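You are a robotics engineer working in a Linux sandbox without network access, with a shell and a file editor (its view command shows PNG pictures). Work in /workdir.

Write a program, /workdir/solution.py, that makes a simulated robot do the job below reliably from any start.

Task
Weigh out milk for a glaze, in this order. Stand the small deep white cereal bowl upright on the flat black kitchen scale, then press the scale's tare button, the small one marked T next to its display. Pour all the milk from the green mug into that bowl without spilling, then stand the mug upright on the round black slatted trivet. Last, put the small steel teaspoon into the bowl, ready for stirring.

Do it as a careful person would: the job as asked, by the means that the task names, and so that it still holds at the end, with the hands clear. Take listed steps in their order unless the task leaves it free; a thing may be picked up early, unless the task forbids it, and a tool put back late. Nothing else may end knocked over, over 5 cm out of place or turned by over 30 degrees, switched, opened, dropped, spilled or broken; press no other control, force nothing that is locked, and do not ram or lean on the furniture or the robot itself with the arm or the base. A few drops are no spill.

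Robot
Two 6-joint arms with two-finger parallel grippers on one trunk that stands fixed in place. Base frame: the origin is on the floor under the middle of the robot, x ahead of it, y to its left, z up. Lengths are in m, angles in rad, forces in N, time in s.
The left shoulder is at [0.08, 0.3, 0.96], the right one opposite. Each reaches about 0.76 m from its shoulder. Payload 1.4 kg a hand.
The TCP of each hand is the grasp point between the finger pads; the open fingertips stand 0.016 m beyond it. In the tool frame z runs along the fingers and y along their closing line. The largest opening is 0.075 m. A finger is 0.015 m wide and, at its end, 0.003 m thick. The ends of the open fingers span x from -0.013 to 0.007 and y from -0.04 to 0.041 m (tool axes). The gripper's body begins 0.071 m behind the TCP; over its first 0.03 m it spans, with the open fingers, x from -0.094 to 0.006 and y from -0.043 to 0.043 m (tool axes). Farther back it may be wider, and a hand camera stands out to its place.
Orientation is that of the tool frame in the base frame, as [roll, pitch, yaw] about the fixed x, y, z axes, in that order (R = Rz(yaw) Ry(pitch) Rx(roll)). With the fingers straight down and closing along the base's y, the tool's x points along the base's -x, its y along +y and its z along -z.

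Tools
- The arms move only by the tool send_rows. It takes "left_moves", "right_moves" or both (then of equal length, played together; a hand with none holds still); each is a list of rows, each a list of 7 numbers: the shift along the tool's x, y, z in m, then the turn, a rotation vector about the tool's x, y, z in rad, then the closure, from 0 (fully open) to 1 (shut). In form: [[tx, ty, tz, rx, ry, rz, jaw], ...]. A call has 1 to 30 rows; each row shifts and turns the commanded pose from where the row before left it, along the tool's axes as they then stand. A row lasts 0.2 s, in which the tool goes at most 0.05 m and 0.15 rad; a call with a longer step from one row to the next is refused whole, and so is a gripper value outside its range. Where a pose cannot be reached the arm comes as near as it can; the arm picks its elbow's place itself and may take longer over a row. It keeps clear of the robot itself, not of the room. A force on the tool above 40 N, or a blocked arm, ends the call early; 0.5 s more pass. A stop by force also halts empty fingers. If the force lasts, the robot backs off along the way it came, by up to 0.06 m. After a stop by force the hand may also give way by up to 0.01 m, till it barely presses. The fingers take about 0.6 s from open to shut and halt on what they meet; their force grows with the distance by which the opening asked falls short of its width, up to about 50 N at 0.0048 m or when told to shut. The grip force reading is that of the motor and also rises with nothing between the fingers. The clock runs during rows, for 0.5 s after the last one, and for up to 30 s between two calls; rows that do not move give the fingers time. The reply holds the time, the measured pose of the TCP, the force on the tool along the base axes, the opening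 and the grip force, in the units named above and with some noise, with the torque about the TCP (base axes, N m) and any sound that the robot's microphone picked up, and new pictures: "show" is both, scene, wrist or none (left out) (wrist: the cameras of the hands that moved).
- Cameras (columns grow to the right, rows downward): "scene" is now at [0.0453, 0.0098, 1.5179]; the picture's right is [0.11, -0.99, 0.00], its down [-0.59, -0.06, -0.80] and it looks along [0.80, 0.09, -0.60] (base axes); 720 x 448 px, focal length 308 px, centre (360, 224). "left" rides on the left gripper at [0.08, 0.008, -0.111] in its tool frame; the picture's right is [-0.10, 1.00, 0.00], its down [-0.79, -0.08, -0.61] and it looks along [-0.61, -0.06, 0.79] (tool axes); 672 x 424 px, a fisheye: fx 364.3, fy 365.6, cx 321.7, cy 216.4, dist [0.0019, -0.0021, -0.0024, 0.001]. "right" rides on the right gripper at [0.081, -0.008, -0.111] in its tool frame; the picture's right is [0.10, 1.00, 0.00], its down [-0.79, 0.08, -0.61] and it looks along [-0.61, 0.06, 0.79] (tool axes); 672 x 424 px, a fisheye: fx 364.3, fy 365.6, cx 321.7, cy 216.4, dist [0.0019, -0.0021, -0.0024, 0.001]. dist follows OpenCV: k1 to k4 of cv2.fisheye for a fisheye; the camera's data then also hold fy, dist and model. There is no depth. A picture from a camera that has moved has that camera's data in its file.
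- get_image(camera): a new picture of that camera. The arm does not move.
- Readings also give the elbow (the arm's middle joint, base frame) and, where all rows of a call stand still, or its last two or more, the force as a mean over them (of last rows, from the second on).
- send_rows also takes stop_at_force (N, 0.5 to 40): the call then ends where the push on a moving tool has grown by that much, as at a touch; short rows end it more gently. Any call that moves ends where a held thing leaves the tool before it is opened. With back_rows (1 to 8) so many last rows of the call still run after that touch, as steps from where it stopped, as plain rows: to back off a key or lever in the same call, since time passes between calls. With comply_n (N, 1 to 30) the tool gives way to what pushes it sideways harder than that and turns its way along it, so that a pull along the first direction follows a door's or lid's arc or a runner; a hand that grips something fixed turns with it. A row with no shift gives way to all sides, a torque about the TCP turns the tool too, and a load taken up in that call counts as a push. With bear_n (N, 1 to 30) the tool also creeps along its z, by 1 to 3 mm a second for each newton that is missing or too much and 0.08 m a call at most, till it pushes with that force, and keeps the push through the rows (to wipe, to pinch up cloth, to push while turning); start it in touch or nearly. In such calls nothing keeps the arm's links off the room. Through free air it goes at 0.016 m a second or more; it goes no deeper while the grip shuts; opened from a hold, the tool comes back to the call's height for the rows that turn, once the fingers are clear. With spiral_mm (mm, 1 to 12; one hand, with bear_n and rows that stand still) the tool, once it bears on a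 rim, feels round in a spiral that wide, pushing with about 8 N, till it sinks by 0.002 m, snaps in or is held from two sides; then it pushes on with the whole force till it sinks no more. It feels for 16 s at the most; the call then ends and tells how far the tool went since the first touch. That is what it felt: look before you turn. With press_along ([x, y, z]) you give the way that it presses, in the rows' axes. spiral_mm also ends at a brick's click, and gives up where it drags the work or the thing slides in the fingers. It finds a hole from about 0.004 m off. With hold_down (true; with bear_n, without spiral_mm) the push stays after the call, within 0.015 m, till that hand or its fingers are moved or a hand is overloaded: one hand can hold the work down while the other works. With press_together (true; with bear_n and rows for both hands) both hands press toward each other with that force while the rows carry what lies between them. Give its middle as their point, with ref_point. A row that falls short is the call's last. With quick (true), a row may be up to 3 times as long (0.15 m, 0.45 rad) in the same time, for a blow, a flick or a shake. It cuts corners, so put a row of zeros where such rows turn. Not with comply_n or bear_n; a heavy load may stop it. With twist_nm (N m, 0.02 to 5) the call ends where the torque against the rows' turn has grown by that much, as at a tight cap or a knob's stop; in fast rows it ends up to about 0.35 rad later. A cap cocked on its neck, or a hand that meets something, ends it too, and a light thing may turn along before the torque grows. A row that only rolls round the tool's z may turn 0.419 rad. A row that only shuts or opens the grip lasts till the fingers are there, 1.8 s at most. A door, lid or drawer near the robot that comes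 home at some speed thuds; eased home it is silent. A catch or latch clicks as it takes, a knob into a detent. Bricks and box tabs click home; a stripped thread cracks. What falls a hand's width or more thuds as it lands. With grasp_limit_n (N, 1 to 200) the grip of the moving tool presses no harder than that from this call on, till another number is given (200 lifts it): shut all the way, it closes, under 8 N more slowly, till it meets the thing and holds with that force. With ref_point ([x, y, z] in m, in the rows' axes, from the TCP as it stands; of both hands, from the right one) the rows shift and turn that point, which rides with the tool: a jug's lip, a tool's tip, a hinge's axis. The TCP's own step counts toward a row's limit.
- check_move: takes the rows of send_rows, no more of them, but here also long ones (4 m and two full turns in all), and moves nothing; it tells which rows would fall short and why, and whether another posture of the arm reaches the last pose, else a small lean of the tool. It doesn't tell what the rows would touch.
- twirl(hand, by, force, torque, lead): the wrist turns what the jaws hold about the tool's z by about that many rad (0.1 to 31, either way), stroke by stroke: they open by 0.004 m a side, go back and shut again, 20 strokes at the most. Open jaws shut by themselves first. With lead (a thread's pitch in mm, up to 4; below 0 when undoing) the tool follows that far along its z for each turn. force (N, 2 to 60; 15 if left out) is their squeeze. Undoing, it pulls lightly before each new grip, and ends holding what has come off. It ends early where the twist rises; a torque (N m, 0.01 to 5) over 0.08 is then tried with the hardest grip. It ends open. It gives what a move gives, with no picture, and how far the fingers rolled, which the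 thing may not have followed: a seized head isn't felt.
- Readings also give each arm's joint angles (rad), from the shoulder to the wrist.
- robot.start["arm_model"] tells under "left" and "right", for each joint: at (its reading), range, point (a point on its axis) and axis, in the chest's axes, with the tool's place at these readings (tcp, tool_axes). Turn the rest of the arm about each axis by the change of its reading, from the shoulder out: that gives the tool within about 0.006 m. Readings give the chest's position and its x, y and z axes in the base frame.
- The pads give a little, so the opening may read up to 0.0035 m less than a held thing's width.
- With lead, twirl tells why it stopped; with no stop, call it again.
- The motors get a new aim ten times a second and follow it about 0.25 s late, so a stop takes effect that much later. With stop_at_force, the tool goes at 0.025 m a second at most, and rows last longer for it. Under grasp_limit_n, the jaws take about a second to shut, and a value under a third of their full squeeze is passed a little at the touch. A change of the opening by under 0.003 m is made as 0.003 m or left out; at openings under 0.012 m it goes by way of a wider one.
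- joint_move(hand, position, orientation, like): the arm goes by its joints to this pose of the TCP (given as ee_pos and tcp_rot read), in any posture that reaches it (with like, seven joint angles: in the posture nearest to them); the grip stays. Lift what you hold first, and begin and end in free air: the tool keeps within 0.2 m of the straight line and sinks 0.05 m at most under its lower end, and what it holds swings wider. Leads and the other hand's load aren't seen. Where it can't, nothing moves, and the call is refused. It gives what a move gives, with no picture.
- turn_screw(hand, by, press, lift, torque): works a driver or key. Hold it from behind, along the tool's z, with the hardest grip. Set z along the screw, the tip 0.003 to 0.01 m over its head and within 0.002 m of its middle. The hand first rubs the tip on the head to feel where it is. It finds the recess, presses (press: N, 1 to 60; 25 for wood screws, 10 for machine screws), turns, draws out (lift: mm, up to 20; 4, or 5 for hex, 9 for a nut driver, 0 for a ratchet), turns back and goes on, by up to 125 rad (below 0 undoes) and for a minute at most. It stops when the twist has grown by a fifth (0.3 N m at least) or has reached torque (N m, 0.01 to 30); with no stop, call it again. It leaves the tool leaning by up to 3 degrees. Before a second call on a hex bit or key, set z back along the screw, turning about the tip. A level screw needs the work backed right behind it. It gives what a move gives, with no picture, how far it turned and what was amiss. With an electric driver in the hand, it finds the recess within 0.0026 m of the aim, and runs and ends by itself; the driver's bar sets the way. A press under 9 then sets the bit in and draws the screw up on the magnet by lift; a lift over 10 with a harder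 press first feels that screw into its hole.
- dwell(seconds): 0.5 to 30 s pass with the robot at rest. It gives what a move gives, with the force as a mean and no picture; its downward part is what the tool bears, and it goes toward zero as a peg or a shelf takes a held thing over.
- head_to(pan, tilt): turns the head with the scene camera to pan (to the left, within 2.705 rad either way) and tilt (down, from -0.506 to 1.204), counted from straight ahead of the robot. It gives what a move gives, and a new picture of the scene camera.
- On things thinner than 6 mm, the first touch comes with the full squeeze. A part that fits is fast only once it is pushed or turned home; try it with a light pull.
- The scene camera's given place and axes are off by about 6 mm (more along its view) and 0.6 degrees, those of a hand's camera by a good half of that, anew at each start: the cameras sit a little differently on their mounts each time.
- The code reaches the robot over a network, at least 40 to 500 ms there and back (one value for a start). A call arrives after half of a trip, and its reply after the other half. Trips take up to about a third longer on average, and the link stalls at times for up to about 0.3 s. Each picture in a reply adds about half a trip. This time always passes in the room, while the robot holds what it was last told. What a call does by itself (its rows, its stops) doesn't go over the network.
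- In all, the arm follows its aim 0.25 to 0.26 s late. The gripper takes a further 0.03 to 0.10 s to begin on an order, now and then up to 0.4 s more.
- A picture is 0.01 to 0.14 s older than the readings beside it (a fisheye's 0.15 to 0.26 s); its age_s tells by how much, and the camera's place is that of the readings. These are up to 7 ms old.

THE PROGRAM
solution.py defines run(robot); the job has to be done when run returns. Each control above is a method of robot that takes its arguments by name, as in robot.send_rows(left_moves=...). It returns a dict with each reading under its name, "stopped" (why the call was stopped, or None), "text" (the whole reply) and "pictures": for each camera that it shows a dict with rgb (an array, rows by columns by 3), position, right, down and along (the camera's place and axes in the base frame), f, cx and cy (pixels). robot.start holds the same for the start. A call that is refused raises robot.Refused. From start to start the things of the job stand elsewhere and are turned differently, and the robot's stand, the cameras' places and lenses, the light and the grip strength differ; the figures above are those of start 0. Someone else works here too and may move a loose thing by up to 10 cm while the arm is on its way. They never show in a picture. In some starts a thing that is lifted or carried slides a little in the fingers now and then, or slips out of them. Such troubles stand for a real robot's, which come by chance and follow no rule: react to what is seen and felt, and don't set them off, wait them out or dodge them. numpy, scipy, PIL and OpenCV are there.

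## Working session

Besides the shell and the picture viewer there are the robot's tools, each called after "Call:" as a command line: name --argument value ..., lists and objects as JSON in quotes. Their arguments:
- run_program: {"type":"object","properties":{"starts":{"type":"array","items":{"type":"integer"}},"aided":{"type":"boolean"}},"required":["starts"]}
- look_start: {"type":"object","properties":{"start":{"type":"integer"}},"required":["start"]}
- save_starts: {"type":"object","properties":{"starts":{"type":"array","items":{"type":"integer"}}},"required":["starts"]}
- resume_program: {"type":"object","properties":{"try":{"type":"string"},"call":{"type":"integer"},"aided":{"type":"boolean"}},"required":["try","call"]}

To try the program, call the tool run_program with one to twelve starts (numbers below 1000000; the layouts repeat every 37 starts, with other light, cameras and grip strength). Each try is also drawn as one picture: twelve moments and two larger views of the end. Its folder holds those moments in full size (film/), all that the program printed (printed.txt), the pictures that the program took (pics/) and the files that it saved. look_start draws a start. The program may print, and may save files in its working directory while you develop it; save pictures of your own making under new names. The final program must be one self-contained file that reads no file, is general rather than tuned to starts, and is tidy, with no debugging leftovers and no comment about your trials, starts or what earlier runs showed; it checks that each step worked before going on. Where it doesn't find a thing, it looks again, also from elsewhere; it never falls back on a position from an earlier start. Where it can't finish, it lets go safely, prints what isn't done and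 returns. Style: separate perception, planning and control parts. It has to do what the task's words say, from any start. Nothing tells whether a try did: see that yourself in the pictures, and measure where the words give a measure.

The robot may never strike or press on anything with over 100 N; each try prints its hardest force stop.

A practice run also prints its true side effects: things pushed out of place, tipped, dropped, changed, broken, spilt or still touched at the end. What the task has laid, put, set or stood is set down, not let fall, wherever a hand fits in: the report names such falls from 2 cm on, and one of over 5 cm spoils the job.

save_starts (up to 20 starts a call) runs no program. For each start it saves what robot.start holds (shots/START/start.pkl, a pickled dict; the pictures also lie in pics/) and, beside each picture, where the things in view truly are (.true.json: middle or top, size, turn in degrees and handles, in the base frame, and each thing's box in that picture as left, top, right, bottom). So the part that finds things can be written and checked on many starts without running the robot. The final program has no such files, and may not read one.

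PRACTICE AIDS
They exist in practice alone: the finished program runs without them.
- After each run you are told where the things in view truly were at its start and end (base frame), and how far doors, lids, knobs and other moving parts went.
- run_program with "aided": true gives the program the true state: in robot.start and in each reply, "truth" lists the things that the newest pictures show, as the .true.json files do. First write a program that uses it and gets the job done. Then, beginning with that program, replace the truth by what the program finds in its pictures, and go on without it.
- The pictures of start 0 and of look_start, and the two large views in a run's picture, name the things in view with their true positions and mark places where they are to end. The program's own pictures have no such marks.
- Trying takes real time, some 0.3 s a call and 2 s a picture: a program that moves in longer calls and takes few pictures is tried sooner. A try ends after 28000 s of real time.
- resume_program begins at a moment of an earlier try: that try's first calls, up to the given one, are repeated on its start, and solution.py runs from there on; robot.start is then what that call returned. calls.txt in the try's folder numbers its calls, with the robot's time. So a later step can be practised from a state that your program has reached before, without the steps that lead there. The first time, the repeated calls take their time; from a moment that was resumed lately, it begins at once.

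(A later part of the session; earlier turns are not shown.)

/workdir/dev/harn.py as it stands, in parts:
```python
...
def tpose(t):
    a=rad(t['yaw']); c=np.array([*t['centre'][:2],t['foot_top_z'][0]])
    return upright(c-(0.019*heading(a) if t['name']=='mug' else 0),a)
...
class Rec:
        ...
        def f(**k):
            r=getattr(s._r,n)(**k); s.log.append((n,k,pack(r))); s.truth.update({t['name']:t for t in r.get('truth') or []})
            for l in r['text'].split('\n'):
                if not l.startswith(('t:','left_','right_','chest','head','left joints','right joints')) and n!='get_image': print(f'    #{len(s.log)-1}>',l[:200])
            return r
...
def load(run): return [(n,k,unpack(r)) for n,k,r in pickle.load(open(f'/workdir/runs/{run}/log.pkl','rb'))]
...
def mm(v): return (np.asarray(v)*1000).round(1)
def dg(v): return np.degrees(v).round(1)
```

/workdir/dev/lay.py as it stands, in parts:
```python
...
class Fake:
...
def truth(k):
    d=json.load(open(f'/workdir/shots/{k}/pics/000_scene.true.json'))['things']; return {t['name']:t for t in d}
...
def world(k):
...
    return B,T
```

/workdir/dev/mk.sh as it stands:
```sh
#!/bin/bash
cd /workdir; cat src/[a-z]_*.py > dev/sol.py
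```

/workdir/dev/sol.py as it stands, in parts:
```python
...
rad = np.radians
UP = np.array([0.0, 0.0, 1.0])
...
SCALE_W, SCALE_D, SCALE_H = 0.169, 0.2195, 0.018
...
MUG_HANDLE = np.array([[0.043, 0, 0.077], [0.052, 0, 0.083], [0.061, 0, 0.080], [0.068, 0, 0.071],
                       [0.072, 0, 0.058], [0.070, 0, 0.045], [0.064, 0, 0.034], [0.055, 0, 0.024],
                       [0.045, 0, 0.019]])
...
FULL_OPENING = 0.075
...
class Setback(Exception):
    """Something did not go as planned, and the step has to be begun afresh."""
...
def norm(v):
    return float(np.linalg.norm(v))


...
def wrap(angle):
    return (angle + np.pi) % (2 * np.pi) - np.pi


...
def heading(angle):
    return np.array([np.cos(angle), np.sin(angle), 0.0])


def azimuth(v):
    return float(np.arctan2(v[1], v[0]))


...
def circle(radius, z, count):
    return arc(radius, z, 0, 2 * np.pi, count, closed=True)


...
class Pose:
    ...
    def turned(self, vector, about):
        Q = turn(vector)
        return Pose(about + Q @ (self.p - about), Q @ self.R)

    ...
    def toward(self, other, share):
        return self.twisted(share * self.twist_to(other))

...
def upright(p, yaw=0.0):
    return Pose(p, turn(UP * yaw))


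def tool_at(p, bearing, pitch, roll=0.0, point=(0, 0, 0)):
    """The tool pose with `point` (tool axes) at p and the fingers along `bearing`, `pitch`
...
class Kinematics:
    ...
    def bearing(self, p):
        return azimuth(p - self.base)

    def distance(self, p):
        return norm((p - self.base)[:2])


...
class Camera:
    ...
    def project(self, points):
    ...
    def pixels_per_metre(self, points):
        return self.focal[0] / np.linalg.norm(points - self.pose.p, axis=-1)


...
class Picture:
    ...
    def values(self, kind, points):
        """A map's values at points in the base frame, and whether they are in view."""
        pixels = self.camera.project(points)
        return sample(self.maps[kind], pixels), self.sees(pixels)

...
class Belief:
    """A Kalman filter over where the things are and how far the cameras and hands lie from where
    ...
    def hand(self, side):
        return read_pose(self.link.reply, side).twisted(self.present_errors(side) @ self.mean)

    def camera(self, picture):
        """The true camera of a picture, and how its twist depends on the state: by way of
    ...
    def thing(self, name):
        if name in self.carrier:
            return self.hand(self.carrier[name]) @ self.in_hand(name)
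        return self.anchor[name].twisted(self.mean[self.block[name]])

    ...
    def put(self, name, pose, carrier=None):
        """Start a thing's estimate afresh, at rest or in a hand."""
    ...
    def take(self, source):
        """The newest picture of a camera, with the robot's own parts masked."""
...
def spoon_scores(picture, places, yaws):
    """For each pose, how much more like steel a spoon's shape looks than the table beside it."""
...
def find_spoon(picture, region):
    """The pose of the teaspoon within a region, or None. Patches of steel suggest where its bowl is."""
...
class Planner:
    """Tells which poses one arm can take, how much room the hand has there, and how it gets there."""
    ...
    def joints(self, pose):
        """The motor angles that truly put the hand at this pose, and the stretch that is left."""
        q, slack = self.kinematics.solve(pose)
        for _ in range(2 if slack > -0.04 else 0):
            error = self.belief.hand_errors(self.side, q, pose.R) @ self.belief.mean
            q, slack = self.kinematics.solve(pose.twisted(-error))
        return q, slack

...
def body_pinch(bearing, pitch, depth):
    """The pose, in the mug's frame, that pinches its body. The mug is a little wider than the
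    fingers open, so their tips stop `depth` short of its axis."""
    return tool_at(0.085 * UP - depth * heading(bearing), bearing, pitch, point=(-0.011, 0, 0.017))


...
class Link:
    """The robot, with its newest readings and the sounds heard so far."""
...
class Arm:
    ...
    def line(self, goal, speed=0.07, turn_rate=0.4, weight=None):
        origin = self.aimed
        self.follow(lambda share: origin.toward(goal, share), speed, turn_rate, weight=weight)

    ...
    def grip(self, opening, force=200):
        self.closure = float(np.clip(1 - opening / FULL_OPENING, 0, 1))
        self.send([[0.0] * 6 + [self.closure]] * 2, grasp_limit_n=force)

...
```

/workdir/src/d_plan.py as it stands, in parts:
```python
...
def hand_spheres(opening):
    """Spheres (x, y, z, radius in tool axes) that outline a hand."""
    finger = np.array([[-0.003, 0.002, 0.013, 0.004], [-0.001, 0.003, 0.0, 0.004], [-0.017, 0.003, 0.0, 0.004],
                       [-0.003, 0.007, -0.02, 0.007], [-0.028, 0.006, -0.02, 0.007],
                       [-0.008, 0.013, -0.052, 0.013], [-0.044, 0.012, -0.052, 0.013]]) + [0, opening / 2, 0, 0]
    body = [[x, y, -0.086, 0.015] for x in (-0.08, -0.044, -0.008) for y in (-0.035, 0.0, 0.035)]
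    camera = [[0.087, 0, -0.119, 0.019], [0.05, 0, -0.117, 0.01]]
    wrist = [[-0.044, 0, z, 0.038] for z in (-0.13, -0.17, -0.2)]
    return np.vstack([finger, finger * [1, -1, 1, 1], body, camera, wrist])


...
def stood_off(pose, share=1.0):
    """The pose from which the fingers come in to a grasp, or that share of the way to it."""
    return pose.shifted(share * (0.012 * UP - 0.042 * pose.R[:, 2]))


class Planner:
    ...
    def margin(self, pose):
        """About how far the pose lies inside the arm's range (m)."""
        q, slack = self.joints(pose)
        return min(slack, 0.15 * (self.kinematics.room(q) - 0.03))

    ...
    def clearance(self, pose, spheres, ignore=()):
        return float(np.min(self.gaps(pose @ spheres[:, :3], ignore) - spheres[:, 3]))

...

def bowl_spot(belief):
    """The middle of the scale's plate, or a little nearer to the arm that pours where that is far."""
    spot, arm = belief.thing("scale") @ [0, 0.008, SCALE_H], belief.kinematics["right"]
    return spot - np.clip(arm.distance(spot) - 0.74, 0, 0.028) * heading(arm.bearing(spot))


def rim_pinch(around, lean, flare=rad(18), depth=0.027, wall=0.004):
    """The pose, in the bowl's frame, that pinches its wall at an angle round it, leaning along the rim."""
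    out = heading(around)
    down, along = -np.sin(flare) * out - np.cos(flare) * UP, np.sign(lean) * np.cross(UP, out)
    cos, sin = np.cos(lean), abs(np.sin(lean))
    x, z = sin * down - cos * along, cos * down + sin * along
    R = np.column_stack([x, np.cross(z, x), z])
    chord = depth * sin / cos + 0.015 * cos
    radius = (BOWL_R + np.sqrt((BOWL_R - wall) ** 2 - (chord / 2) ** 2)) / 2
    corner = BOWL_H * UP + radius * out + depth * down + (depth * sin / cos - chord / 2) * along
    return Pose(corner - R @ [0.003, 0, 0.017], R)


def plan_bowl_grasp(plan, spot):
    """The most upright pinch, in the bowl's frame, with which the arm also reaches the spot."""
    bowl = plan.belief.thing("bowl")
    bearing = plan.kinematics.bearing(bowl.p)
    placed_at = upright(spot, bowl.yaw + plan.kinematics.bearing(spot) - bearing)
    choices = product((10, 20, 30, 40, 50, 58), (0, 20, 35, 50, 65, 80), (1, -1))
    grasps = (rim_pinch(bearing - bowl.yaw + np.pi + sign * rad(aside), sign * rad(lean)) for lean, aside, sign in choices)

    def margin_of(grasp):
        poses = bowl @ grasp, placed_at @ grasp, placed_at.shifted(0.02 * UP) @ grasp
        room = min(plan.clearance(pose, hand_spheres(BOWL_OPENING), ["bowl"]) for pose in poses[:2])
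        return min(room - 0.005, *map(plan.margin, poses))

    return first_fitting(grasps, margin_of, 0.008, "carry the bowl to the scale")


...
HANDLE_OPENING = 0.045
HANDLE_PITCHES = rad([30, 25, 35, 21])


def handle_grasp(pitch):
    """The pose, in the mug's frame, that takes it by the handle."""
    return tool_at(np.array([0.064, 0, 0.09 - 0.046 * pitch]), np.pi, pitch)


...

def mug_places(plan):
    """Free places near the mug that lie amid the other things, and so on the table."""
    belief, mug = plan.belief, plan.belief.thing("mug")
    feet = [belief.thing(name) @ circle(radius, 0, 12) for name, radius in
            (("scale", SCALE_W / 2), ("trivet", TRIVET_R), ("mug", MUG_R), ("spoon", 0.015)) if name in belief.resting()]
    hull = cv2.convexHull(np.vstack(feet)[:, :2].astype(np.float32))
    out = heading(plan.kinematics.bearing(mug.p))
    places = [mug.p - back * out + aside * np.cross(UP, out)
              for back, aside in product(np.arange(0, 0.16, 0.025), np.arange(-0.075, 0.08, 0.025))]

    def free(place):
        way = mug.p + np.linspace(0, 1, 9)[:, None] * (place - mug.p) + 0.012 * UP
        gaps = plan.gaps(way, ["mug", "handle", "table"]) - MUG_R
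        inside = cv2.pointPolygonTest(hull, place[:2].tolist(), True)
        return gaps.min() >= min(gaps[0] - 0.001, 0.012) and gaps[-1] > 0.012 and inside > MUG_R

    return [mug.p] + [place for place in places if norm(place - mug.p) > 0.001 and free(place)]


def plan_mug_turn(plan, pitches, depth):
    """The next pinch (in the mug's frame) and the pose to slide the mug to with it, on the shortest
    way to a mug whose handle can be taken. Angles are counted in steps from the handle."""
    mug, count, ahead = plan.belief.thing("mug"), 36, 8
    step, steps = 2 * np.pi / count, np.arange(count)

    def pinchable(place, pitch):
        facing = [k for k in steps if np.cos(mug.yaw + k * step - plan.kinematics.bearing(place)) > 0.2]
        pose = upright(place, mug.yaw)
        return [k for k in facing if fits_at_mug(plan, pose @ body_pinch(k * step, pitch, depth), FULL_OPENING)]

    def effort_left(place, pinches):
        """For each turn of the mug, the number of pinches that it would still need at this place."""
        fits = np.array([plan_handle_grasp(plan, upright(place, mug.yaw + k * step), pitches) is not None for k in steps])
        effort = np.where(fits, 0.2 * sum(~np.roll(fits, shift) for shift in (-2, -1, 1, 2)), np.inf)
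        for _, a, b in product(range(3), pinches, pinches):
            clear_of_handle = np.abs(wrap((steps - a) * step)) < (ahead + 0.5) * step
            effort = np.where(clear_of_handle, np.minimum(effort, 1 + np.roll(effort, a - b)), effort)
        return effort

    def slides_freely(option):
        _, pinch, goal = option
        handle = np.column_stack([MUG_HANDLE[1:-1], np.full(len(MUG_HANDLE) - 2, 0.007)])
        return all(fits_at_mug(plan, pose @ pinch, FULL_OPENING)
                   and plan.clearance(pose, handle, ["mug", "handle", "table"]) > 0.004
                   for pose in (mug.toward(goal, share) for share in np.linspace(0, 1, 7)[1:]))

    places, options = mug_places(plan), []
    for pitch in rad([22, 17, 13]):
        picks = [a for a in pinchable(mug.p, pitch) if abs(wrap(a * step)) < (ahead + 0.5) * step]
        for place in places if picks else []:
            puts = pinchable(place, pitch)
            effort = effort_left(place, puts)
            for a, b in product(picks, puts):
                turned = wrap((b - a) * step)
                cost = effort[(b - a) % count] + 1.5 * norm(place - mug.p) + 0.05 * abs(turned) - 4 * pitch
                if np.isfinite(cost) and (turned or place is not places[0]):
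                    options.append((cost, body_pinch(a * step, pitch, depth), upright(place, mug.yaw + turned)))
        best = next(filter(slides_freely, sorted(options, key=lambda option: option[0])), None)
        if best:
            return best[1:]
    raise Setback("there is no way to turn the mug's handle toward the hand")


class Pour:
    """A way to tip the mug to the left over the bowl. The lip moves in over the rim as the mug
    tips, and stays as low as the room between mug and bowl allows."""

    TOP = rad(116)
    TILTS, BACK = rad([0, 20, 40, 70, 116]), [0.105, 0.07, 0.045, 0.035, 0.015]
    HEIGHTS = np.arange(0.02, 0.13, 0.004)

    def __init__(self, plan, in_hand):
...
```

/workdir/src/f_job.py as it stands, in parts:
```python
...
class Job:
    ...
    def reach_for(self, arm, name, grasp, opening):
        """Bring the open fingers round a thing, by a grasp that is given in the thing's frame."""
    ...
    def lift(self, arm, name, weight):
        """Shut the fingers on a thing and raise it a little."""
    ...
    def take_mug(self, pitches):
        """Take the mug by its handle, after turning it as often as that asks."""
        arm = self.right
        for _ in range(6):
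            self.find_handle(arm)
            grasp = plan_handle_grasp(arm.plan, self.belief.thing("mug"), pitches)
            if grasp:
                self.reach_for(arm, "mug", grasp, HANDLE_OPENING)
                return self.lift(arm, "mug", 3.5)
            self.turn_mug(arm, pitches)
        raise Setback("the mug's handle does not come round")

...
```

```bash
        if not self.holds(arm):
            self.survey(*OUTLINED, "spoon")
            if self.stands_on("bowl", "scale", 0.045):
                return
            self.view(arm, "scale", 60)
            self.view(arm, "bowl", 65, -15, -50)
            self.reach_for(arm, "bowl", plan_bowl_grasp(arm.plan, bowl_spot(self.belief)), BOWL_OPENING)
            self.lift(arm, "bowl", 3.0)
        self.set_down(arm, "bowl", lambda: bowl_spot(self.belief), "scale")
        self.survey("bowl", "scale")
        if not self.stands_on("bowl", "scale", 0.045):
            raise Setback("the bowl does not stand on the scale")

    def press_tare(self):
        arm = self.left
        self.view(arm, "scale", 60, 0, -60)
        press = plan_press(arm.plan)

        def above(height):
            return (self.belief.thing("scale") @ press).shifted(height * UP)

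        arm.grip(0.0)
        arm.travel(above(0.03))
        self.look(arm, "scale")
        arm.line(above(0.012), speed=0.03)
        arm.settle(above(0.012))
        self.look(arm, "scale")
        arm.settle(above(0.01))
        self.link.sounds.clear()
        arm.line(above(-0.003), speed=0.02)
        for force in (1.5, 3.0, 4.5):
            if not any("click" in sound for sound in self.link.sounds):
                arm.bear(-force, at=arm.aimed @ PRESS_POINT)
        arm.line(above(0.03), speed=0.04, weight=0.0)
        if not self.scale_shows_zero():
            raise Setback("the scale does not show zero")
        arm.park()
        arm.grip(FULL_OPENING)

    def pour_milk(self):
        arm = self.right
        if not self.holds(arm):
            self.survey("bowl", "mug")
            self.take_mug(pouring_pitches(arm.plan))
        self.look(arm, "bowl")
        pour, beside = Pour(arm.plan, self.belief.in_hand("mug")), arm.aimed
        arm.carry(pour.pose(0.0))
        for tilt in (0, 22, 40):
            arm.line(pour.pose(rad(tilt)), speed=0.04, turn_rate=0.25, weight=arm.weigh())
            if tilt != 22:
                self.look(arm, "bowl")
        for tilt in np.linspace(rad(40), Pour.TOP, 10)[1:]:
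            arm.line(pour.pose(tilt), speed=0.04, turn_rate=0.12, weight=arm.weigh())
        for tilt in (Pour.TOP - rad(8), Pour.TOP) * 2:
            self.link.call("dwell", seconds=1.0)
            arm.line(pour.pose(tilt), turn_rate=0.7)
        self.link.call("dwell", seconds=2.0)
        self.look(arm)
        emptied = self.belief.thing("mug").tilt > rad(105)
        for tilt in (90, 65, 40, 20, 0):
            arm.line(pour.pose(rad(tilt)), speed=0.06)
        arm.carry(beside)
        shows_zero = self.scale_shows_zero()
        self.left.park()
        if shows_zero or not emptied:
            raise Setback("the milk has not all gone into the bowl")

    def stand_mug(self):
        arm = self.right
        if not self.holds(arm):
            self.survey("mug", "trivet")
            if self.stands_on("mug", "trivet", 0.04):
                return
            self.take_mug(HANDLE_PITCHES)
        self.set_down(arm, "mug", lambda: self.belief.thing("trivet") @ (TRIVET_H * UP), "trivet")
        self.survey("mug", "trivet")
        if not self.stands_on("mug", "trivet", 0.04):
            raise Setback("the mug does not stand on the trivet")

    def take_spoon(self):
        arm = self.left
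        self.survey("spoon", "bowl")
        grasp, spoon = plan_spoon_grasp(arm.plan), self.belief.thing("spoon")
        arm.travel(spoon @ grasp.shifted([0.04, 0, 0.045]))
        if not self.belief.locate(self.look(arm, fingers=True), "spoon", region_round(spoon.p, 0.075)):
            raise Setback("the spoon is not where it was")
        goal = self.belief.thing("spoon") @ plan_spoon_grasp(arm.plan)
        arm.grip(SPOON_OPENING)
        arm.line(goal.shifted(0.016 * UP), speed=0.05)
        arm.settle(goal.shifted(0.016 * UP))
        arm.line(goal.shifted(-0.003 * UP), speed=0.02)
        arm.bear(-2.5, at=goal.p)
        self.lift(arm, "spoon", 0.0)

    def lay_spoon(self):
        arm = self.left
        if not self.holds(arm):
            self.take_spoon()
        rest = plan_spoon_rest(arm.plan)

        def above(height):
            return (self.belief.thing("bowl") @ rest).shifted(height * UP)

        arm.travel(above(0.075), speed=0.1)
        self.look(arm, "bowl")
        arm.line(above(0.02), speed=0.04)
        arm.settle(above(0.02), 0.003)
        self.look(arm, "bowl")
        arm.line(above(0.0), speed=0.02)
        self.let_go(arm, SPOON_RELEASE)
        self.belief.forget("spoon")
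        arm.line(arm.aimed.shifted(-0.03 * arm.aimed.R[:, 2]), speed=0.02)
        arm.grip(FULL_OPENING / 2)
        self.view(arm, "bowl", 60, point=(0, 0, 0.05))
        arm.park()

    # ---- going through with it

    def recover(self):
        """Take empty hands out of the way, and see how things now stand."""
        for arm in self.arms:
            load = self.belief.carried(arm.side)
            if self.holds(arm):
                arm.line(arm.aimed.shifted(0.01 * UP), speed=0.03)
            elif not arm.parked:
                arm.weight = 0.0
                self.let_go(arm, self.OPENING[load] if load else FULL_OPENING if arm.opening > 0.055 else arm.opening)
                self.withdraw(arm)
        self.survey()

    def attempt(self, step):
        """Try a step until it has worked; returns whether it has."""
        for count in range(self.TRIES):
            try:
                if count:
                    self.recover()
                step()
                return True
            except Setback as setback:
                print(f"Setback: {setback}.")
        return False

    def give_up(self):
        """Put what is held back where it was taken from, and take the hands away."""
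        for arm in self.arms:
            if self.holds(arm):
                load = self.belief.carried(arm.side)
                self.set_down(arm, load, lambda: self.taken_from[load].p)

    def begin(self):
        for arm in self.arms:
            arm.park()

    def do(self):
        steps = [("move the arms out of view", self.begin),
                 ("stand the bowl on the scale", self.stand_bowl),
                 ("press tare", self.press_tare),
                 ("pour the milk into the bowl", self.pour_milk),
                 ("stand the mug on the trivet", self.stand_mug),
                 ("put the teaspoon into the bowl", self.lay_spoon)]
        while steps and self.attempt(steps[0][1]):
            steps.pop(0)
        if steps:
            self.attempt(self.give_up)
            self.attempt(self.recover)
            print("Not done: " + "; ".join(name for name, _ in steps) + ".")


def run(robot):
    Job(robot).do()
E
cat > dev/lay.py <<'E'
from harn import *
import json
class Fake:
    Refused=ValueError
    def __init__(s,st): s.start=st
def truth(k):
    d=json.load(open(f'/workdir/shots/{k}/pics/000_scene.true.json'))['things']; return {t['name']:t for t in d}
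def start(k): return pickle.load(open(f'/workdir/shots/{k}/start.pkl','rb'))
def world(k):
    T=truth(k); B=Belief(Link(Fake(start(k))))
    for n in NM:
        if NM[n] in T: B.put(n,tpose(T[NM[n]]))
    return B,T
E
cat > dev/t_plan.py <<'E'
from lay import *
import sys,time
for k in map(int,sys.argv[1:]) if sys.argv[1:] else range(37):
    B,T=world(k); L,R=Planner('left',B),Planner('right',B); t0=time.time(); o=[k]
    try:
        spot=bowl_spot(B); g=plan_bowl_grasp(L,spot); o+=['bowl pitch',int(np.degrees(np.arcsin(-g.R[2,2])))]
        B.put('bowl',upright(spot)); p=B.thing('scale')@plan_press(L); o+=['press',dg(L.joints(p)[0][[4,5]]).astype(int).tolist()]
        ps=pouring_pitches(R); po=Pour(R,handle_grasp(ps[0]).inverse()); o+=['r',round(R.kinematics.distance(spot),3),dg(ps).astype(int).tolist(),'m',mm(po.margin),mm(po.short),dg(po.lip),dg(po.ways),'%.0fs'%(time.time()-t0)]
        for i in range(6):
            m=B.thing('mug'); g=plan_handle_grasp(R,m,ps)
            if g: o+=['HANDLE',int(round(np.degrees(np.arcsin(-g.R[2,2]))))]; break
            pin,goal=plan_mug_turn(R,ps,0.009); o+=['T(%d,%d,%d)'%(round(np.degrees(np.arcsin(-pin.R[2,2]))),round(np.degrees(wrap(goal.yaw-m.yaw))),1000*norm(goal.p-m.p))]; B.put('mug',goal)
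        B.put('mug',B.thing('trivet').shifted(.018*UP))
        g=plan_spoon_grasp(L); o+=['sp',int(np.degrees(np.arcsin(g.R[2,1]))),int(np.degrees(g.yaw))]
        B.forget('spoon'); B.anchor['spoon']=g.inverse(); B.carrier['spoon']='left'
        r=B.thing('bowl')@plan_spoon_rest(L); s=r@g.inverse(); o+=['rest',int(np.degrees(np.arcsin(-s.R[2,0]))),int(1000*(s.p[2]-.898)),dg(L.joints(r)[0][[4,5]]).astype(int).tolist()]
    except Setback as e: o+=['FAIL',str(e)]
    print(*o,'%.0fs'%(time.time()-t0),flush=True)
E
bash dev/mk.sh; cd dev; export OMP_NUM_THREADS=1 OPENBLAS_NUM_THREADS=1; (timeout 550 python t_plan.py $(seq 0 18) > /tmp/p1 2>&1 &  timeout 550 python t_plan.py $(seq 19 36) > /tmp/p2 2>&1; wait); cat /tmp/p1 /tmp/p2
```

```text
0 bowl pitch 37 press [86, 76] r 0.759 [30, 25, 35, 21] m 14.3 0.0 -70.0 [105. 105.] 1s T(22,-90,50) HANDLE 30 sp 15 1 rest 34 48 [102, -57] 2s
1 bowl pitch 37 press [86, 76] r 0.74 [30, 25, 35, 21] m 14.5 0.0 -70.0 [ 90. 105.] 0s T(22,-30,24) T(22,-100,0) HANDLE 30 sp 11 -3 rest 34 55 [59, 40] 1s
2 bowl pitch 37 press [86, 76] r 0.719 [30, 25, 35, 21] m 14.5 0.0 -70.0 [ 90. 105.] 0s T(17,-40,127) T(22,-50,79) HANDLE 30 sp 15 -6 rest 34 50 [104, -65] 3s
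3 bowl pitch 55 press [86, 76] r 0.654 [30, 25, 35, 21] m 13.4 0.0 -90.0 [ 90. 135.] 0s FAIL there is no way to turn the mug's handle toward the hand 1s
4 bowl pitch 37 press [86, 76] r 0.717 [30, 25, 35, 21] m 14.5 0.0 -70.0 [ 90. 105.] 0s T(22,-30,145) HANDLE 30 sp -3 -1 rest 34 51 [76, 54] 1s
5 bowl pitch 46 press [86, 76] r 0.74 [30, 25, 35, 21] m 14.5 0.0 -70.0 [ 90. 105.] 0s HANDLE 25 sp 0 0 rest 34 52 [75, 53] 1s
6 bowl pitch 46 press [85, 77] r 0.759 [30, 25, 35, 21] m 13.6 0.0 -70.0 [105. 105.] 1s T(22,-40,100) HANDLE 30 sp 15 1 rest 34 48 [102, -56] 2s
7 bowl pitch 55 press [85, 77] r 0.74 [30, 25, 35, 21] m 14.5 0.0 -70.0 [ 90. 105.] 1s HANDLE 30 sp -19 -7 rest 34 49 [75, 53] 1s
8 bowl pitch 46 press [86, 76] r 0.74 [30, 25, 35, 21] m 14.5 0.0 -70.0 [ 90. 105.] 0s T(22,-40,145) T(22,-80,0) HANDLE 30 sp 7 -1 rest 34 49 [102, -57] 2s
9 bowl pitch 46 press [85, 77] r 0.74 [30, 25, 35, 21] m 14.5 0.0 -70.0 [ 90. 105.] 0s HANDLE 30 sp 11 0 rest 34 49 [103, -56] 1s
10 bowl pitch 55 press [86, 76] r 0.71 [30, 25, 35, 21] m 14.5 0.0 -70.0 [ 90. 105.] 0s HANDLE 30 sp 7 -1 rest 34 48 [101, -55] 1s
11 bowl pitch 55 press [85, 76] r 0.765 [30, 25, 35, 21] m 8.3 0.0 -70.0 [105. 105.] 1s T(22,70,125) HANDLE 25 sp -7 5 rest 34 53 [72, 62] 1s
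12 bowl pitch 37 press [86, 76] r 0.703 [30, 25, 35, 21] m 14.5 0.0 -70.0 [ 90. 105.] 0s T(22,-60,25) T(22,-80,0) HANDLE 30 sp 0 0 rest 34 52 [77, 54] 2s
13 bowl pitch 37 press [86, 76] r 0.722 [30, 25, 35, 21] m 14.5 0.0 -70.0 [ 90. 105.] 0s T(22,-110,0) HANDLE 30 sp 7 -1 rest 34 49 [102, -57] 1s
14 bowl pitch 55 press [86, 76] r 0.74 [30, 25, 35, 21] m 14.5 0.0 -70.0 [ 90. 105.] 0s T(22,-40,167) T(22,-90,24) HANDLE 30 sp 7 -1 rest 34 48 [101, -55] 2s
15 bowl pitch 46 press [86, 76] r 0.74 [30, 25, 35, 21] m 14.5 0.0 -70.0 [ 90. 105.] 0s T(22,-30,100) T(22,-90,24) HANDLE 30 sp 7 -1 rest 34 49 [102, -56] 3s
16 bowl pitch 37 press [86, 76] r 0.74 [30, 25, 35, 21] m 14.5 0.0 -70.0 [ 90. 105.] 1s T(22,-40,127) T(22,-80,0) HANDLE 30 sp 0 0 rest 34 52 [76, 53] 3s
17 bowl pitch 55 press [85, 76] r 0.771 [30, 25, 35, 21] m 11.5 10.0 -70.0 [105. 105.] 1s T(22,-100,0) HANDLE 30 sp -15 -1 rest 34 47 [78, 55] 1s
18 bowl pitch 37 press [93, -77] r 0.748 [30, 25, 35, 21] m 14.0 0.0 -80.0 [ 90. 120.] 0s T(22,-50,127) T(22,-100,0) HANDLE 30 sp 15 5 rest 34 50 [103, -53] 3s
19 bowl pitch 46 press [85, 77] r 0.74 [30, 25, 35, 21] m 14.5 0.0 -70.0 [ 90. 105.] 0s FAIL there is no way to turn the mug's handle toward the hand 1s
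20 bowl pitch 55 press [85, 77] r 0.746 [30, 25, 35, 21] m 14.0 0.0 -80.0 [ 90. 120.] 0s HANDLE 30 sp 0 4 rest 34 51 [76, 56] 1s
21 bowl pitch 46 press [86, 76] r 0.755 [30, 25, 35, 21] m 14.5 0.0 -70.0 [105. 105.] 1s T(22,-20,90) T(22,-100,35) HANDLE 30 sp 11 0 rest 34 49 [102, -56] 2s
22 bowl pitch 55 press [86, 76] r 0.681 [30, 25, 35, 21] m 13.4 0.0 -90.0 [ 90. 135.] 0s T(22,-30,55) T(22,-100,0) HANDLE 30 sp 11 -3 rest 34 55 [75, 45] 2s
23 bowl pitch 46 press [85, 77] r 0.74 [30, 25, 35, 21] m 14.5 0.0 -70.0 [ 90. 105.] 0s T(22,-30,79) T(22,-100,0) HANDLE 30 sp 15 -6 rest 34 50 [105, -65] 2s
24 bowl pitch 37 press [86, 76] r 0.708 [30, 25, 35, 21] m 14.5 0.0 -70.0 [ 90. 105.] 0s HANDLE 30 sp 0 -4 rest 34 51 [69, -78] 1s
25 bowl pitch 46 press [86, 76] r 0.74 [30, 25, 35, 21] m 14.5 0.0 -70.0 [ 90. 105.] 0s T(22,50,0) HANDLE 30 sp 0 0 rest 34 52 [76, 53] 1s
26 bowl pitch 55 press [86, 76] r 0.719 [30, 25, 35, 21] m 14.5 0.0 -70.0 [ 90. 105.] 1s T(17,-40,158) HANDLE 30 sp 11 4 rest 34 50 [104, -53] 2s
27 bowl pitch 55 press [86, 76] r 0.74 [30, 25, 35, 21] m 14.5 0.0 -70.0 [ 90. 105.] 1s HANDLE 30 sp 7 -1 rest 34 48 [101, -55] 1s
28 bowl pitch 37 press [86, 77] r 0.74 [30, 25, 35, 21] m 14.5 0.0 -70.0 [ 90. 105.] 1s HANDLE 30 sp 19 -4 rest 34 49 [104, -65] 1s
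29 bowl pitch 46 press [93, -76] r 0.756 [30, 25, 35, 21] m 14.5 0.0 -70.0 [105. 105.] 1s HANDLE 30 sp 15 1 rest 34 48 [102, -56] 1s
30 bowl pitch 46 press [93, -76] r 0.773 [30, 25, 35, 21] m 9.6 10.0 -70.0 [105. 105.] 1s FAIL there is no way to turn the mug's handle toward the hand 1s
31 bowl pitch 63 press [85, 76] r 0.705 [30, 25, 35, 21] m 14.5 0.0 -70.0 [ 90. 105.] 0s T(22,-20,70) HANDLE 30 sp 7 -1 rest 34 48 [101, -55] 1s
32 bowl pitch 46 press [93, -76] r 0.762 [30, 25, 35, 21] m 10.6 0.0 -70.0 [105. 105.] 1s HANDLE 30 sp 0 4 rest 34 51 [77, 57] 1s
33 bowl pitch 37 press [85, 77] r 0.74 [30, 25, 35, 21] m 14.5 0.0 -70.0 [ 90. 105.] 1s T(22,-10,24) T(22,-100,0) HANDLE 30 sp 15 -2 rest 42 64 [78, 38] 2s
34 bowl pitch 37 press [85, 77] r 0.74 [30, 25, 35, 21] m 14.5 0.0 -70.0 [ 90. 105.] 0s FAIL there is no way to turn the mug's handle toward the hand 1s
35 bowl pitch 46 press [86, 76] r 0.752 [30, 25, 35, 21] m 14.0 0.0 -80.0 [ 90. 120.] 1s HANDLE 30 sp 0 0 rest 34 52 [76, 53] 1s
36 FAIL there is no way to carry the bowl to the scale 0s
```

```bash
cd /workdir/dev; cat > t_cam.py <<'E'
from lay import *
L=load('010_start7'); st=start(7); last=dict(st); ims=[]
for i,(n,k,r) in enumerate(L):
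    last={**last,**r}
    if 'scene' in r.get('pictures',{}) and i in(10,12,23,37,49,52):
        B=Belief(Link(Fake(last))); pic=B.take('scene')
        for side in SIDES:
            h=B.hand(side); c=pic.camera.project(h@np.array([[.087,0,-.119]]))[0]
            if not(30<c[0]<690 and 30<c[1]<418): continue
            x,y=int(c[0])-30,int(c[1])-30; im=cv2.resize(r['pictures']['scene']['rgb'][y:y+60,x:x+60,::-1],None,fx=5,fy=5,interpolation=cv2.INTER_CUBIC)
            s=pic.camera.pixels_per_metre(h@np.array([.087,0,-.119])); f=lambda p:tuple(int(v) for v in (pic.camera.project(p[None])[0]-[x,y]+.5)*5)
            cv2.circle(im,f(h@np.array([.087,0,-.119])),int(.019*s*5),(0,0,255),1)
            for d,col in(((.02,0,0),(0,0,255)),((0,.02,0),(0,255,0)),((0,0,.02),(255,0,0))): cv2.line(im,f(h@np.array([.081,0,-.111])),f(h@(np.array([.081,0,-.111])+d)),col,1)
            ims.append(im)
for k in(0,1,2):
    st=start(k); B=Belief(Link(Fake(st))); pic=B.take('scene')
    for side in SIDES:
        h=B.hand(side); c=pic.camera.project(h@np.array([[.087,0,-.119]]))[0]
        if not(30<c[0]<690 and 30<c[1]<418): continue
        x,y=int(c[0])-30,int(c[1])-30; im=cv2.resize(st['pictures']['scene']['rgb'][y:y+60,x:x+60,::-1],None,fx=5,fy=5,interpolation=cv2.INTER_CUBIC)
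        s=pic.camera.pixels_per_metre(h@np.array([.087,0,-.119])); f=lambda p:tuple(int(v) for v in (pic.camera.project(p[None])[0]-[x,y]+.5)*5)
        cv2.circle(im,f(h@np.array([.087,0,-.119])),int(.019*s*5),(0,0,255),1); ims.append(im)
ims=(ims+[ims[0]*0]*15)[:15]; cv2.imwrite('/tmp/m.png',np.vstack([np.hstack(ims[i:i+5]) for i in(0,5,10)]))
E
python t_cam.py; python - <<'E'
import sys; sys.path.insert(0,'/workdir/dev')
from lay import *
B,T=world(0); R=Planner('right',B); print(R.kinematics.base, R.kinematics.wrist,R.kinematics.link)
for p in (25,22,19,16,13,10):
    for r in np.arange(.85,.6,-.001):
        pose=upright(R.kinematics.base*[1,1,0]+[r,0,.88])@body_pinch(0,rad(p),.009)
        if R.joints(pose)[1]>.004: break
    print(p,round(r,3),mm((pose@np.array([.087,0,-.119]))[2]-.88-.019))
E
```

```text
[ 0.06   -0.2999  0.96  ] [-0.04402733  0.         -0.16629755] 0.07399819000000002
25 0.739 34.7
22 0.75 26.1
19 0.759 17.6
16 0.768 9.3
13 0.775 1.1
10 0.782 -6.9
```

View /tmp/m.png

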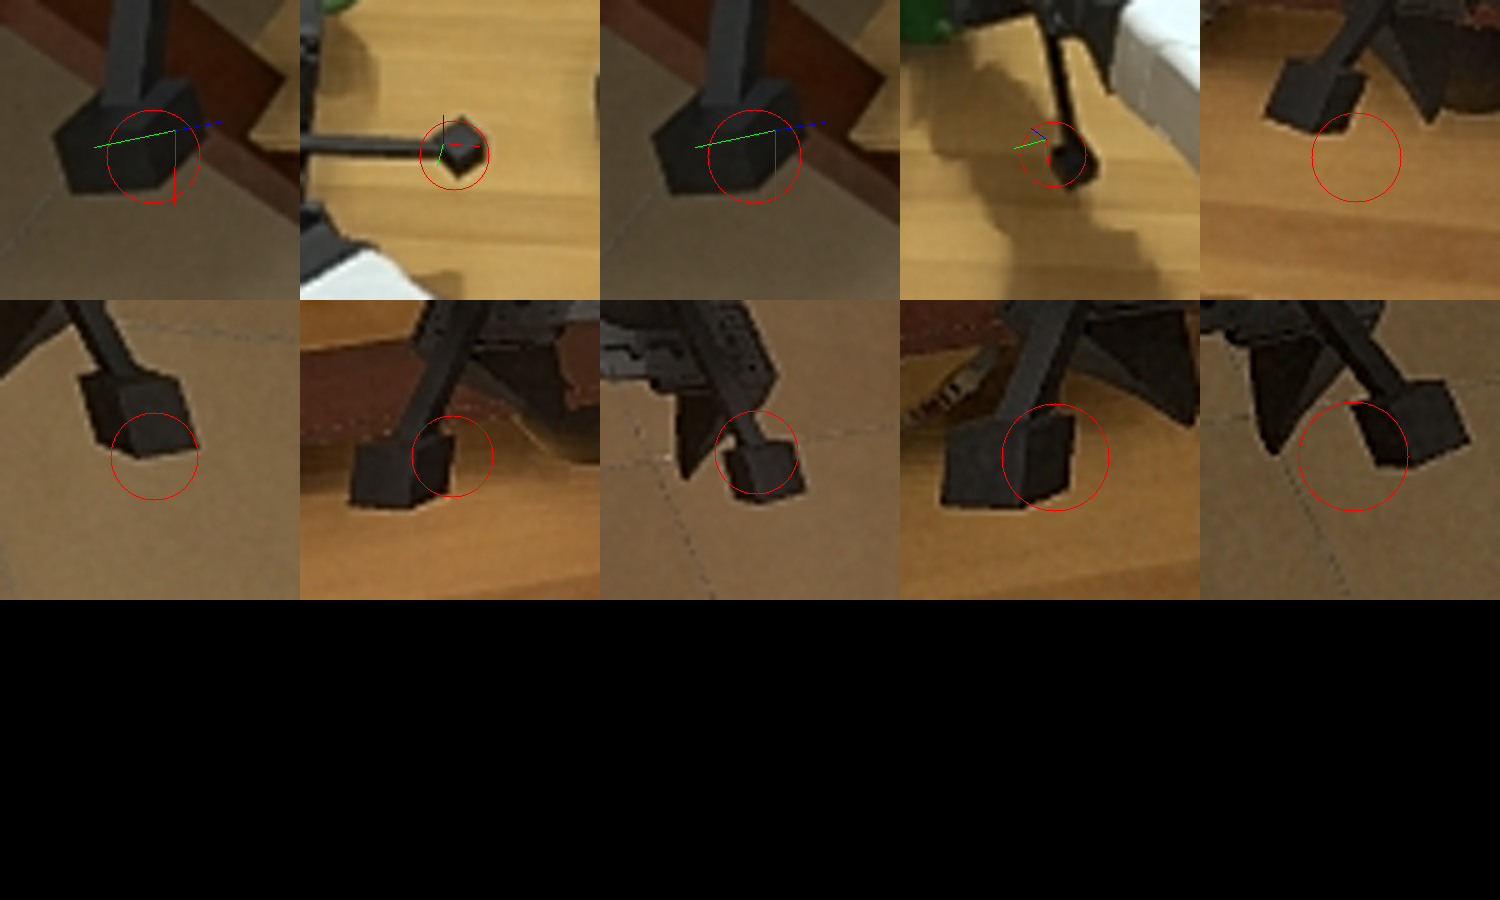

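```bash
cd /workdir; python - <<'E'
s=open('src/d_plan.py').read()
s=s.replace("camera = [[0.087, 0, -0.119, 0.019], [0.05, 0, -0.117, 0.01]]","camera = [[0.088, -0.012, -0.12, 0.016], [0.088, 0.012, -0.12, 0.016], [0.05, 0, -0.117, 0.01]]")
a=s.index('def bowl_spot'); b=s.index('def rim_pinch')
s=s[:a]+'''def bowl_spot(belief):
    """The middle of the scale's plate, or a little nearer to the arms where that is far for them."""
    spot, shift = belief.thing("scale") @ [0, 0.008, SCALE_H], np.zeros(3)
    for side, easy_reach in (("right", 0.74), ("left", 0.68)):
        arm = belief.kinematics[side]
        shift -= max(arm.distance(spot + shift) - easy_reach, 0) * heading(arm.bearing(spot))
    return spot + shift * 0.03 / max(norm(shift), 0.03)


'''+s[b:]
s=s.replace("product((10, 20, 30, 40, 50, 58), (0,","product((10, 20, 30, 37, 44, 50, 56, 62), (0,")
a=s.index('def handle_grasp'); b=s.index('def mug_places')
s=s[:a]+'''def handle_grasp(pitch, skew=0.0):
    """The pose, in the mug's frame, that takes it by the handle."""
    return tool_at(np.array([0.064, 0, 0.09 - 0.046 * pitch]), np.pi + skew, pitch)


def body_pinch(bearing, pitch, depth):
    """The pose, in the mug's frame, that pinches its body. The mug is a little wider than the
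    fingers open, so their tips stop `depth` short of its axis."""
    return tool_at(0.089 * UP - depth * heading(bearing), bearing, pitch, point=(-0.011, 0, 0.017))


def room_at_mug(plan, pose):
    """The room that the hand has to take a pose at the mug, and to come in to it."""
    room = plan.margin(pose) + 0.003
    for stage in (pose, stood_off(pose)) if room > 0 else ():
        room = min(room, plan.clearance(stage, hand_spheres(FULL_OPENING), ["mug", "handle"]))
    return room


def plan_handle_grasp(plan, mug, pitches, skews=(0,)):
    """A grasp by the handle for the mug at this pose, or None."""
    if np.cos(mug.yaw - plan.kinematics.bearing(mug.p)) > -0.2:
        return None
    grasps = (handle_grasp(pitch, rad(skew)) for skew, pitch in product(skews, pitches))
    return next((grasp for grasp in grasps if room_at_mug(plan, mug @ grasp) > 0.009), None)


'''+s[b:]
a=s.index('def plan_mug_turn'); b=s.index('class Pour')
s=s[:a]+'''def plan_mug_turn(plan, pitches, depth):
    """The next pinch (in the mug's frame) and the pose to slide the mug to with it, on the shortest
    way to a mug whose handle can be taken. Angles are counted in steps from the handle."""
    mug, step, steps = plan.belief.thing("mug"), rad(10), np.arange(36)
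    clear_of_handle = np.abs(wrap(steps * step)) < rad(85)
    handle = np.column_stack([MUG_HANDLE[1:-1], np.full(len(MUG_HANDLE) - 2, 0.007)])

    def room(place, k, pitch):
        return room_at_mug(plan, upright(place, mug.yaw) @ body_pinch(k * step, pitch, depth))

    def effort_left(place):
        """For each turn of the mug, the number of pinches that it would still need at this place."""
        facing = np.cos(mug.yaw + steps * step - plan.kinematics.bearing(place)) > 0.2
        pinches = [k for k in steps[facing] if room(place, k, PINCH_PITCHES[0]) > 0.012]
        fits = np.array([plan_handle_grasp(plan, upright(place, mug.yaw + k * step), pitches) is not None for k in steps])
        effort = np.where(fits, 0.15 * sum(~np.roll(fits, shift) for shift in (-2, -1, 1, 2)), np.inf)
        for _, a, b in product(range(3), pinches, pinches):
            effort = np.where(np.roll(clear_of_handle, a), np.minimum(effort, 1 + np.roll(effort, a - b)), effort)
        return effort

    def slides_freely(pinch, goal, least):
        return all(room_at_mug(plan, pose @ pinch) > least and plan.clearance(pose, handle, ["mug", "handle", "table"]) > 0.004
                   for pose in (mug.toward(goal, share) for share in np.linspace(1, 0, 7)[:-1]))

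    picks = [(a, pitch, min(room(mug.p, a, pitch), 0.014)) for a, pitch in product(steps[clear_of_handle], PINCH_PITCHES)]
    options = []
    for place in mug_places(plan):
        effort, way = effort_left(place), norm(place - mug.p)
        for (a, pitch, spare), k in product(picks, range(-12, 13)):
            if spare > 0.005 and np.isfinite(effort[k]) and (k or way):
                cost = effort[k] + 1.5 * way + 0.01 * abs(k) - 2 * pitch - 70 * spare
                options.append((cost, a, pitch, spare, k, place))
    for _, a, pitch, spare, k, place in sorted(options, key=lambda option: option[0]):
        pinch, goal = body_pinch(a * step, pitch, depth), upright(place, mug.yaw + k * step)
        if slides_freely(pinch, goal, spare - 0.002):
            return pinch, goal
    raise Setback("there is no way to turn the mug's handle toward the hand")


'''+s[b:]
s=s.replace("HANDLE_PITCHES = rad([30, 25, 35, 21])\n","HANDLE_PITCHES = rad([30, 25, 35, 21])\nPINCH_PITCHES = rad([22, 19, 16, 13])\n")
open('src/d_plan.py','w').write(s)
s=open('src/f_job.py').read()
s=s.replace('''            grasp = plan_handle_grasp(arm.plan, self.belief.thing("mug"), pitches)
            if grasp:
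                self.reach_for(arm, "mug", grasp, HANDLE_OPENING)
                return self.lift(arm, "mug", 3.5)
''','''            grasp = plan_handle_grasp(arm.plan, self.belief.thing("mug"), pitches, skews=(0, 8, -8, 16, -16))
            if grasp:
                self.reach_for(arm, "mug", grasp, HANDLE_OPENING)
                for opening in (0.03, 0.024, 0.018):
                    arm.grip(opening)
                squared_up = UP * wrap(azimuth(grasp.R[:, 2]) - np.pi)
                self.belief.put("mug", self.belief.thing("mug").turned(squared_up, about=arm.pose.p))
                return self.lift(arm, "mug", 3.5)
''')
open('src/f_job.py','w').write(s)
s=open('dev/t_plan.py').read()
s=s.replace("g=plan_handle_grasp(R,m,ps)","g=plan_handle_grasp(R,m,ps,(0,8,-8,16,-16))").replace("o+=['HANDLE',","o+=['HANDLE',int(round(np.degrees(wrap(azimuth(g.R[:,2])-np.pi)))),")
s=s.replace("; o+=['press',dg(L.joints(p)[0][[4,5]]).astype(int).tolist()]","").replace(",dg(ps).astype(int).tolist(),'m',mm(po.margin),mm(po.short),dg(po.lip),dg(po.ways),'%.0fs'%(time.time()-t0)]",",len(ps),mm(po.margin)]").replace("; o+=['sp',int(np.degrees(np.arcsin(g.R[2,1]))),int(np.degrees(g.yaw))]","").replace("o+=['rest',int(np.degrees(np.arcsin(-s.R[2,0]))),int(1000*(s.p[2]-.898)),dg(L.joints(r)[0][[4,5]]).astype(int).tolist()]","")
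open('dev/t_plan.py','w').write(s)
E
bash dev/mk.sh; cd dev; export OMP_NUM_THREADS=1 OPENBLAS_NUM_THREADS=1; (timeout 550 python t_plan.py $(seq 0 18) > /tmp/p1 2>&1 &  timeout 550 python t_plan.py $(seq 19 36) > /tmp/p2 2>&1; wait); cat /tmp/p1 /tmp/p2
```

```text
0 bowl pitch 43 r 0.757 4 14.5 T(22,-110,74) HANDLE 0 30 1s
1 bowl pitch 37 r 0.74 4 14.5 T(22,-110,24) HANDLE 0 30 1s
2 bowl pitch 37 r 0.719 4 14.5 T(16,0,158) T(22,-100,35) HANDLE 0 30 2s
3 bowl pitch 55 r 0.654 4 13.4 FAIL there is no way to turn the mug's handle toward the hand 1s
4 bowl pitch 37 r 0.717 4 14.5 T(22,-30,145) HANDLE 0 30 1s
5 bowl pitch 49 r 0.74 4 14.5 HANDLE 0 25 1s
6 bowl pitch 49 r 0.757 4 14.5 T(22,-40,100) HANDLE 0 30 1s
7 bowl pitch 55 r 0.74 4 14.5 HANDLE 0 30 1s
8 bowl pitch 43 r 0.74 4 14.5 T(22,0,145) T(22,-120,0) HANDLE 0 30 1s
9 bowl pitch 49 r 0.74 4 14.5 HANDLE 0 30 1s
10 bowl pitch 55 r 0.71 4 14.5 HANDLE 0 30 1s
11 bowl pitch 55 r 0.763 4 10.3 T(22,70,79) HANDLE 0 25 1s
12 bowl pitch 37 r 0.697 4 14.5 T(22,120,100) HANDLE 0 30 1s
13 bowl pitch 43 r 0.722 4 14.5 T(22,-120,0) HANDLE 0 30 1s
14 bowl pitch 55 r 0.74 4 14.5 T(22,-10,111) T(22,-120,25) HANDLE 0 30 2s
15 bowl pitch 49 r 0.74 4 14.5 T(22,-90,158) HANDLE 0 35 1s
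16 bowl pitch 43 r 0.74 4 14.5 T(22,-90,167) HANDLE 0 30 1s
17 bowl pitch 55 r 0.769 4 13.4 T(22,-100,0) HANDLE 0 30 1s
18 bowl pitch 43 r 0.746 4 14.0 T(22,10,125) T(22,120,0) HANDLE 0 30 2s
19 bowl pitch 49 r 0.74 4 14.5 T(13,0,152) T(22,70,50) HANDLE 0 30 2s
20 bowl pitch 55 r 0.744 4 14.0 FAIL there is no way to turn the mug's handle toward the hand 1s
21 bowl pitch 49 r 0.753 4 14.5 T(22,-20,90) T(22,-100,35) HANDLE 0 30 2s
22 bowl pitch 55 r 0.681 4 13.4 T(22,-120,79) HANDLE 0 30 1s
23 bowl pitch 49 r 0.74 4 14.5 T(22,-100,111) HANDLE 0 30 1s
24 bowl pitch 37 r 0.705 4 14.5 HANDLE 0 30 1s
25 bowl pitch 49 r 0.74 4 14.5 T(22,70,25) HANDLE 0 30 1s
26 bowl pitch 55 r 0.719 4 14.5 T(19,-40,158) HANDLE 0 30 1s
27 bowl pitch 55 r 0.74 4 14.5 HANDLE 0 30 1s
28 bowl pitch 37 r 0.74 4 14.5 HANDLE 0 30 1s
29 bowl pitch 49 r 0.754 4 14.5 HANDLE 0 30 1s
30 bowl pitch 43 r 0.771 4 11.5 FAIL there is no way to turn the mug's handle toward the hand 2s
31 bowl pitch 63 r 0.705 4 14.5 T(22,-20,106) HANDLE 0 30 1s
32 bowl pitch 43 r 0.76 4 12.6 HANDLE 0 30 1s
33 bowl pitch 43 r 0.74 4 14.5 T(22,-110,35) HANDLE 0 30 1s
34 bowl pitch 43 r 0.74 4 14.5 T(19,-20,145) T(22,0,55) T(22,-10,0) T(22,-10,0) T(22,10,0) T(22,-10,0) 2s
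35 bowl pitch 49 r 0.75 4 14.0 HANDLE 0 30 1s
36 bowl pitch 26 r 0.719 4 14.5 T(16,-20,167) T(22,-120,24) HANDLE 0 30 1s
```

```bash
cd /workdir/dev; cat > t_spoon.py <<'E'
from lay import *
import time,sol
for k in range(40):
    T=truth(k); B=Belief(Link(Fake(start(k)))); pic=B.take('scene'); t0=time.time()
    p=find_spoon(pic,(0.42,0.95,-0.55,0.65)); t=T.get('teaspoon')
    sc=p and spoon_scores(pic,p.p[None],np.array([p.yaw]))[0]
    if t: S=tpose(t); vis=pic.values('steel',S@(SPOON*[1,0,1]))[1].mean()
    print(k,'vis %.1f'%vis if t else 'none',p and '%.2f'%sc,p and (mm((p.p-S.p)[:2]).tolist(),float(dg(wrap(p.yaw-S.yaw)))) if t else p and p.p,'%.1fs'%(time.time()-t0),end=' | ')
E
python t_spoon.py
```

```text
0 vis 1.0 0.30 ([449.0, 16.2], 96.0) 0.6s | 1 vis 0.3 0.30 ([377.5, -84.3], 86.0) 0.6s | 2 vis 1.0 0.30 ([447.5, -4.7], 94.5) 0.6s | 3 vis 0.8 0.30 ([392.4, -84.2], -106.0) 0.6s | 4 vis 1.0 0.30 ([431.4, 118.7], -66.0) 0.6s | 5 vis 1.0 0.30 ([403.4, 68.6], -104.0) 0.6s | 6 vis 1.0 0.30 ([434.3, -1.4], 91.5) 0.6s | 7 vis 1.0 0.30 ([409.5, -130.9], -60.0) 0.6s | 8 vis 0.8 0.30 ([411.2, -87.3], 94.5) 0.6s | 9 vis 1.0 0.30 ([400.2, -39.0], 94.5) 0.6s | 10 vis 1.0 0.30 ([448.0, -0.5], 89.0) 0.6s | 11 vis 1.0 0.30 ([430.6, -86.7], -72.5) 0.6s | 12 vis 0.9 0.30 ([401.4, -59.3], -107.0) 0.6s | 13 vis 1.0 0.30 ([409.6, 34.3], 102.5) 0.6s | 14 vis 1.0 0.30 ([447.6, 12.9], 89.0) 0.6s | 15 vis 1.0 0.30 ([435.3, -4.7], 89.5) 0.6s | 16 vis 1.0 0.30 ([439.1, -67.3], -103.0) 0.6s | 17 vis 1.0 0.30 ([362.0, -181.2], -87.0) 0.6s | 18 vis 1.0 0.30 ([375.5, -6.7], 108.5) 0.7s | 19 vis 1.0 0.30 ([421.4, -64.6], -78.0) 0.6s | 20 vis 1.0 0.30 ([443.6, -45.7], -82.0) 0.6s | 21 vis 1.0 0.30 ([399.3, -15.8], 97.0) 0.6s | 22 vis 1.0 0.30 ([428.6, 3.6], 87.5) 0.5s | 23 vis 1.0 0.30 ([464.3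, 119.9], 92.0) 0.6s | 24 vis 1.0 0.30 ([418.2, -46.0], -100.5) 0.6s | 25 vis 1.0 0.30 ([424.0, 81.1], -99.5) 0.6s | 26 vis 1.0 0.30 ([418.6, -8.9], 88.0) 0.6s | 27 vis 1.0 0.30 ([444.3, -8.2], 88.0) 0.6s | 28 vis 1.0 0.30 ([397.1, 43.8], 92.0) 0.6s | 29 vis 1.0 0.30 ([432.3, 5.0], 94.0) 0.6s | 30 vis 1.0 0.30 ([461.3, -18.5], 100.0) 0.6s | 31 vis 1.0 0.30 ([460.6, -3.5], 93.5) 0.6s | 32 vis 1.0 0.30 ([399.7, -37.2], -95.0) 0.6s | 33 vis 1.0 0.29 ([448.7, -3.9], 90.5) 0.6s | 34 vis 1.0 0.30 ([434.4, -3.5], 89.0) 0.6s | 35 vis 0.5 0.29 ([448.3, -84.7], -106.5) 0.6s | 36 vis 1.0 0.30 ([371.3, -59.1], -81.0) 0.6s | 37 vis 1.0 0.30 ([453.0, 7.2], 96.0) 0.6s | 38 vis 0.4 0.30 ([365.4, -85.8], 86.5) 0.6s | 39 vis 1.0 0.30 ([447.0, 19.8], 88.5) 0.6s | 
```

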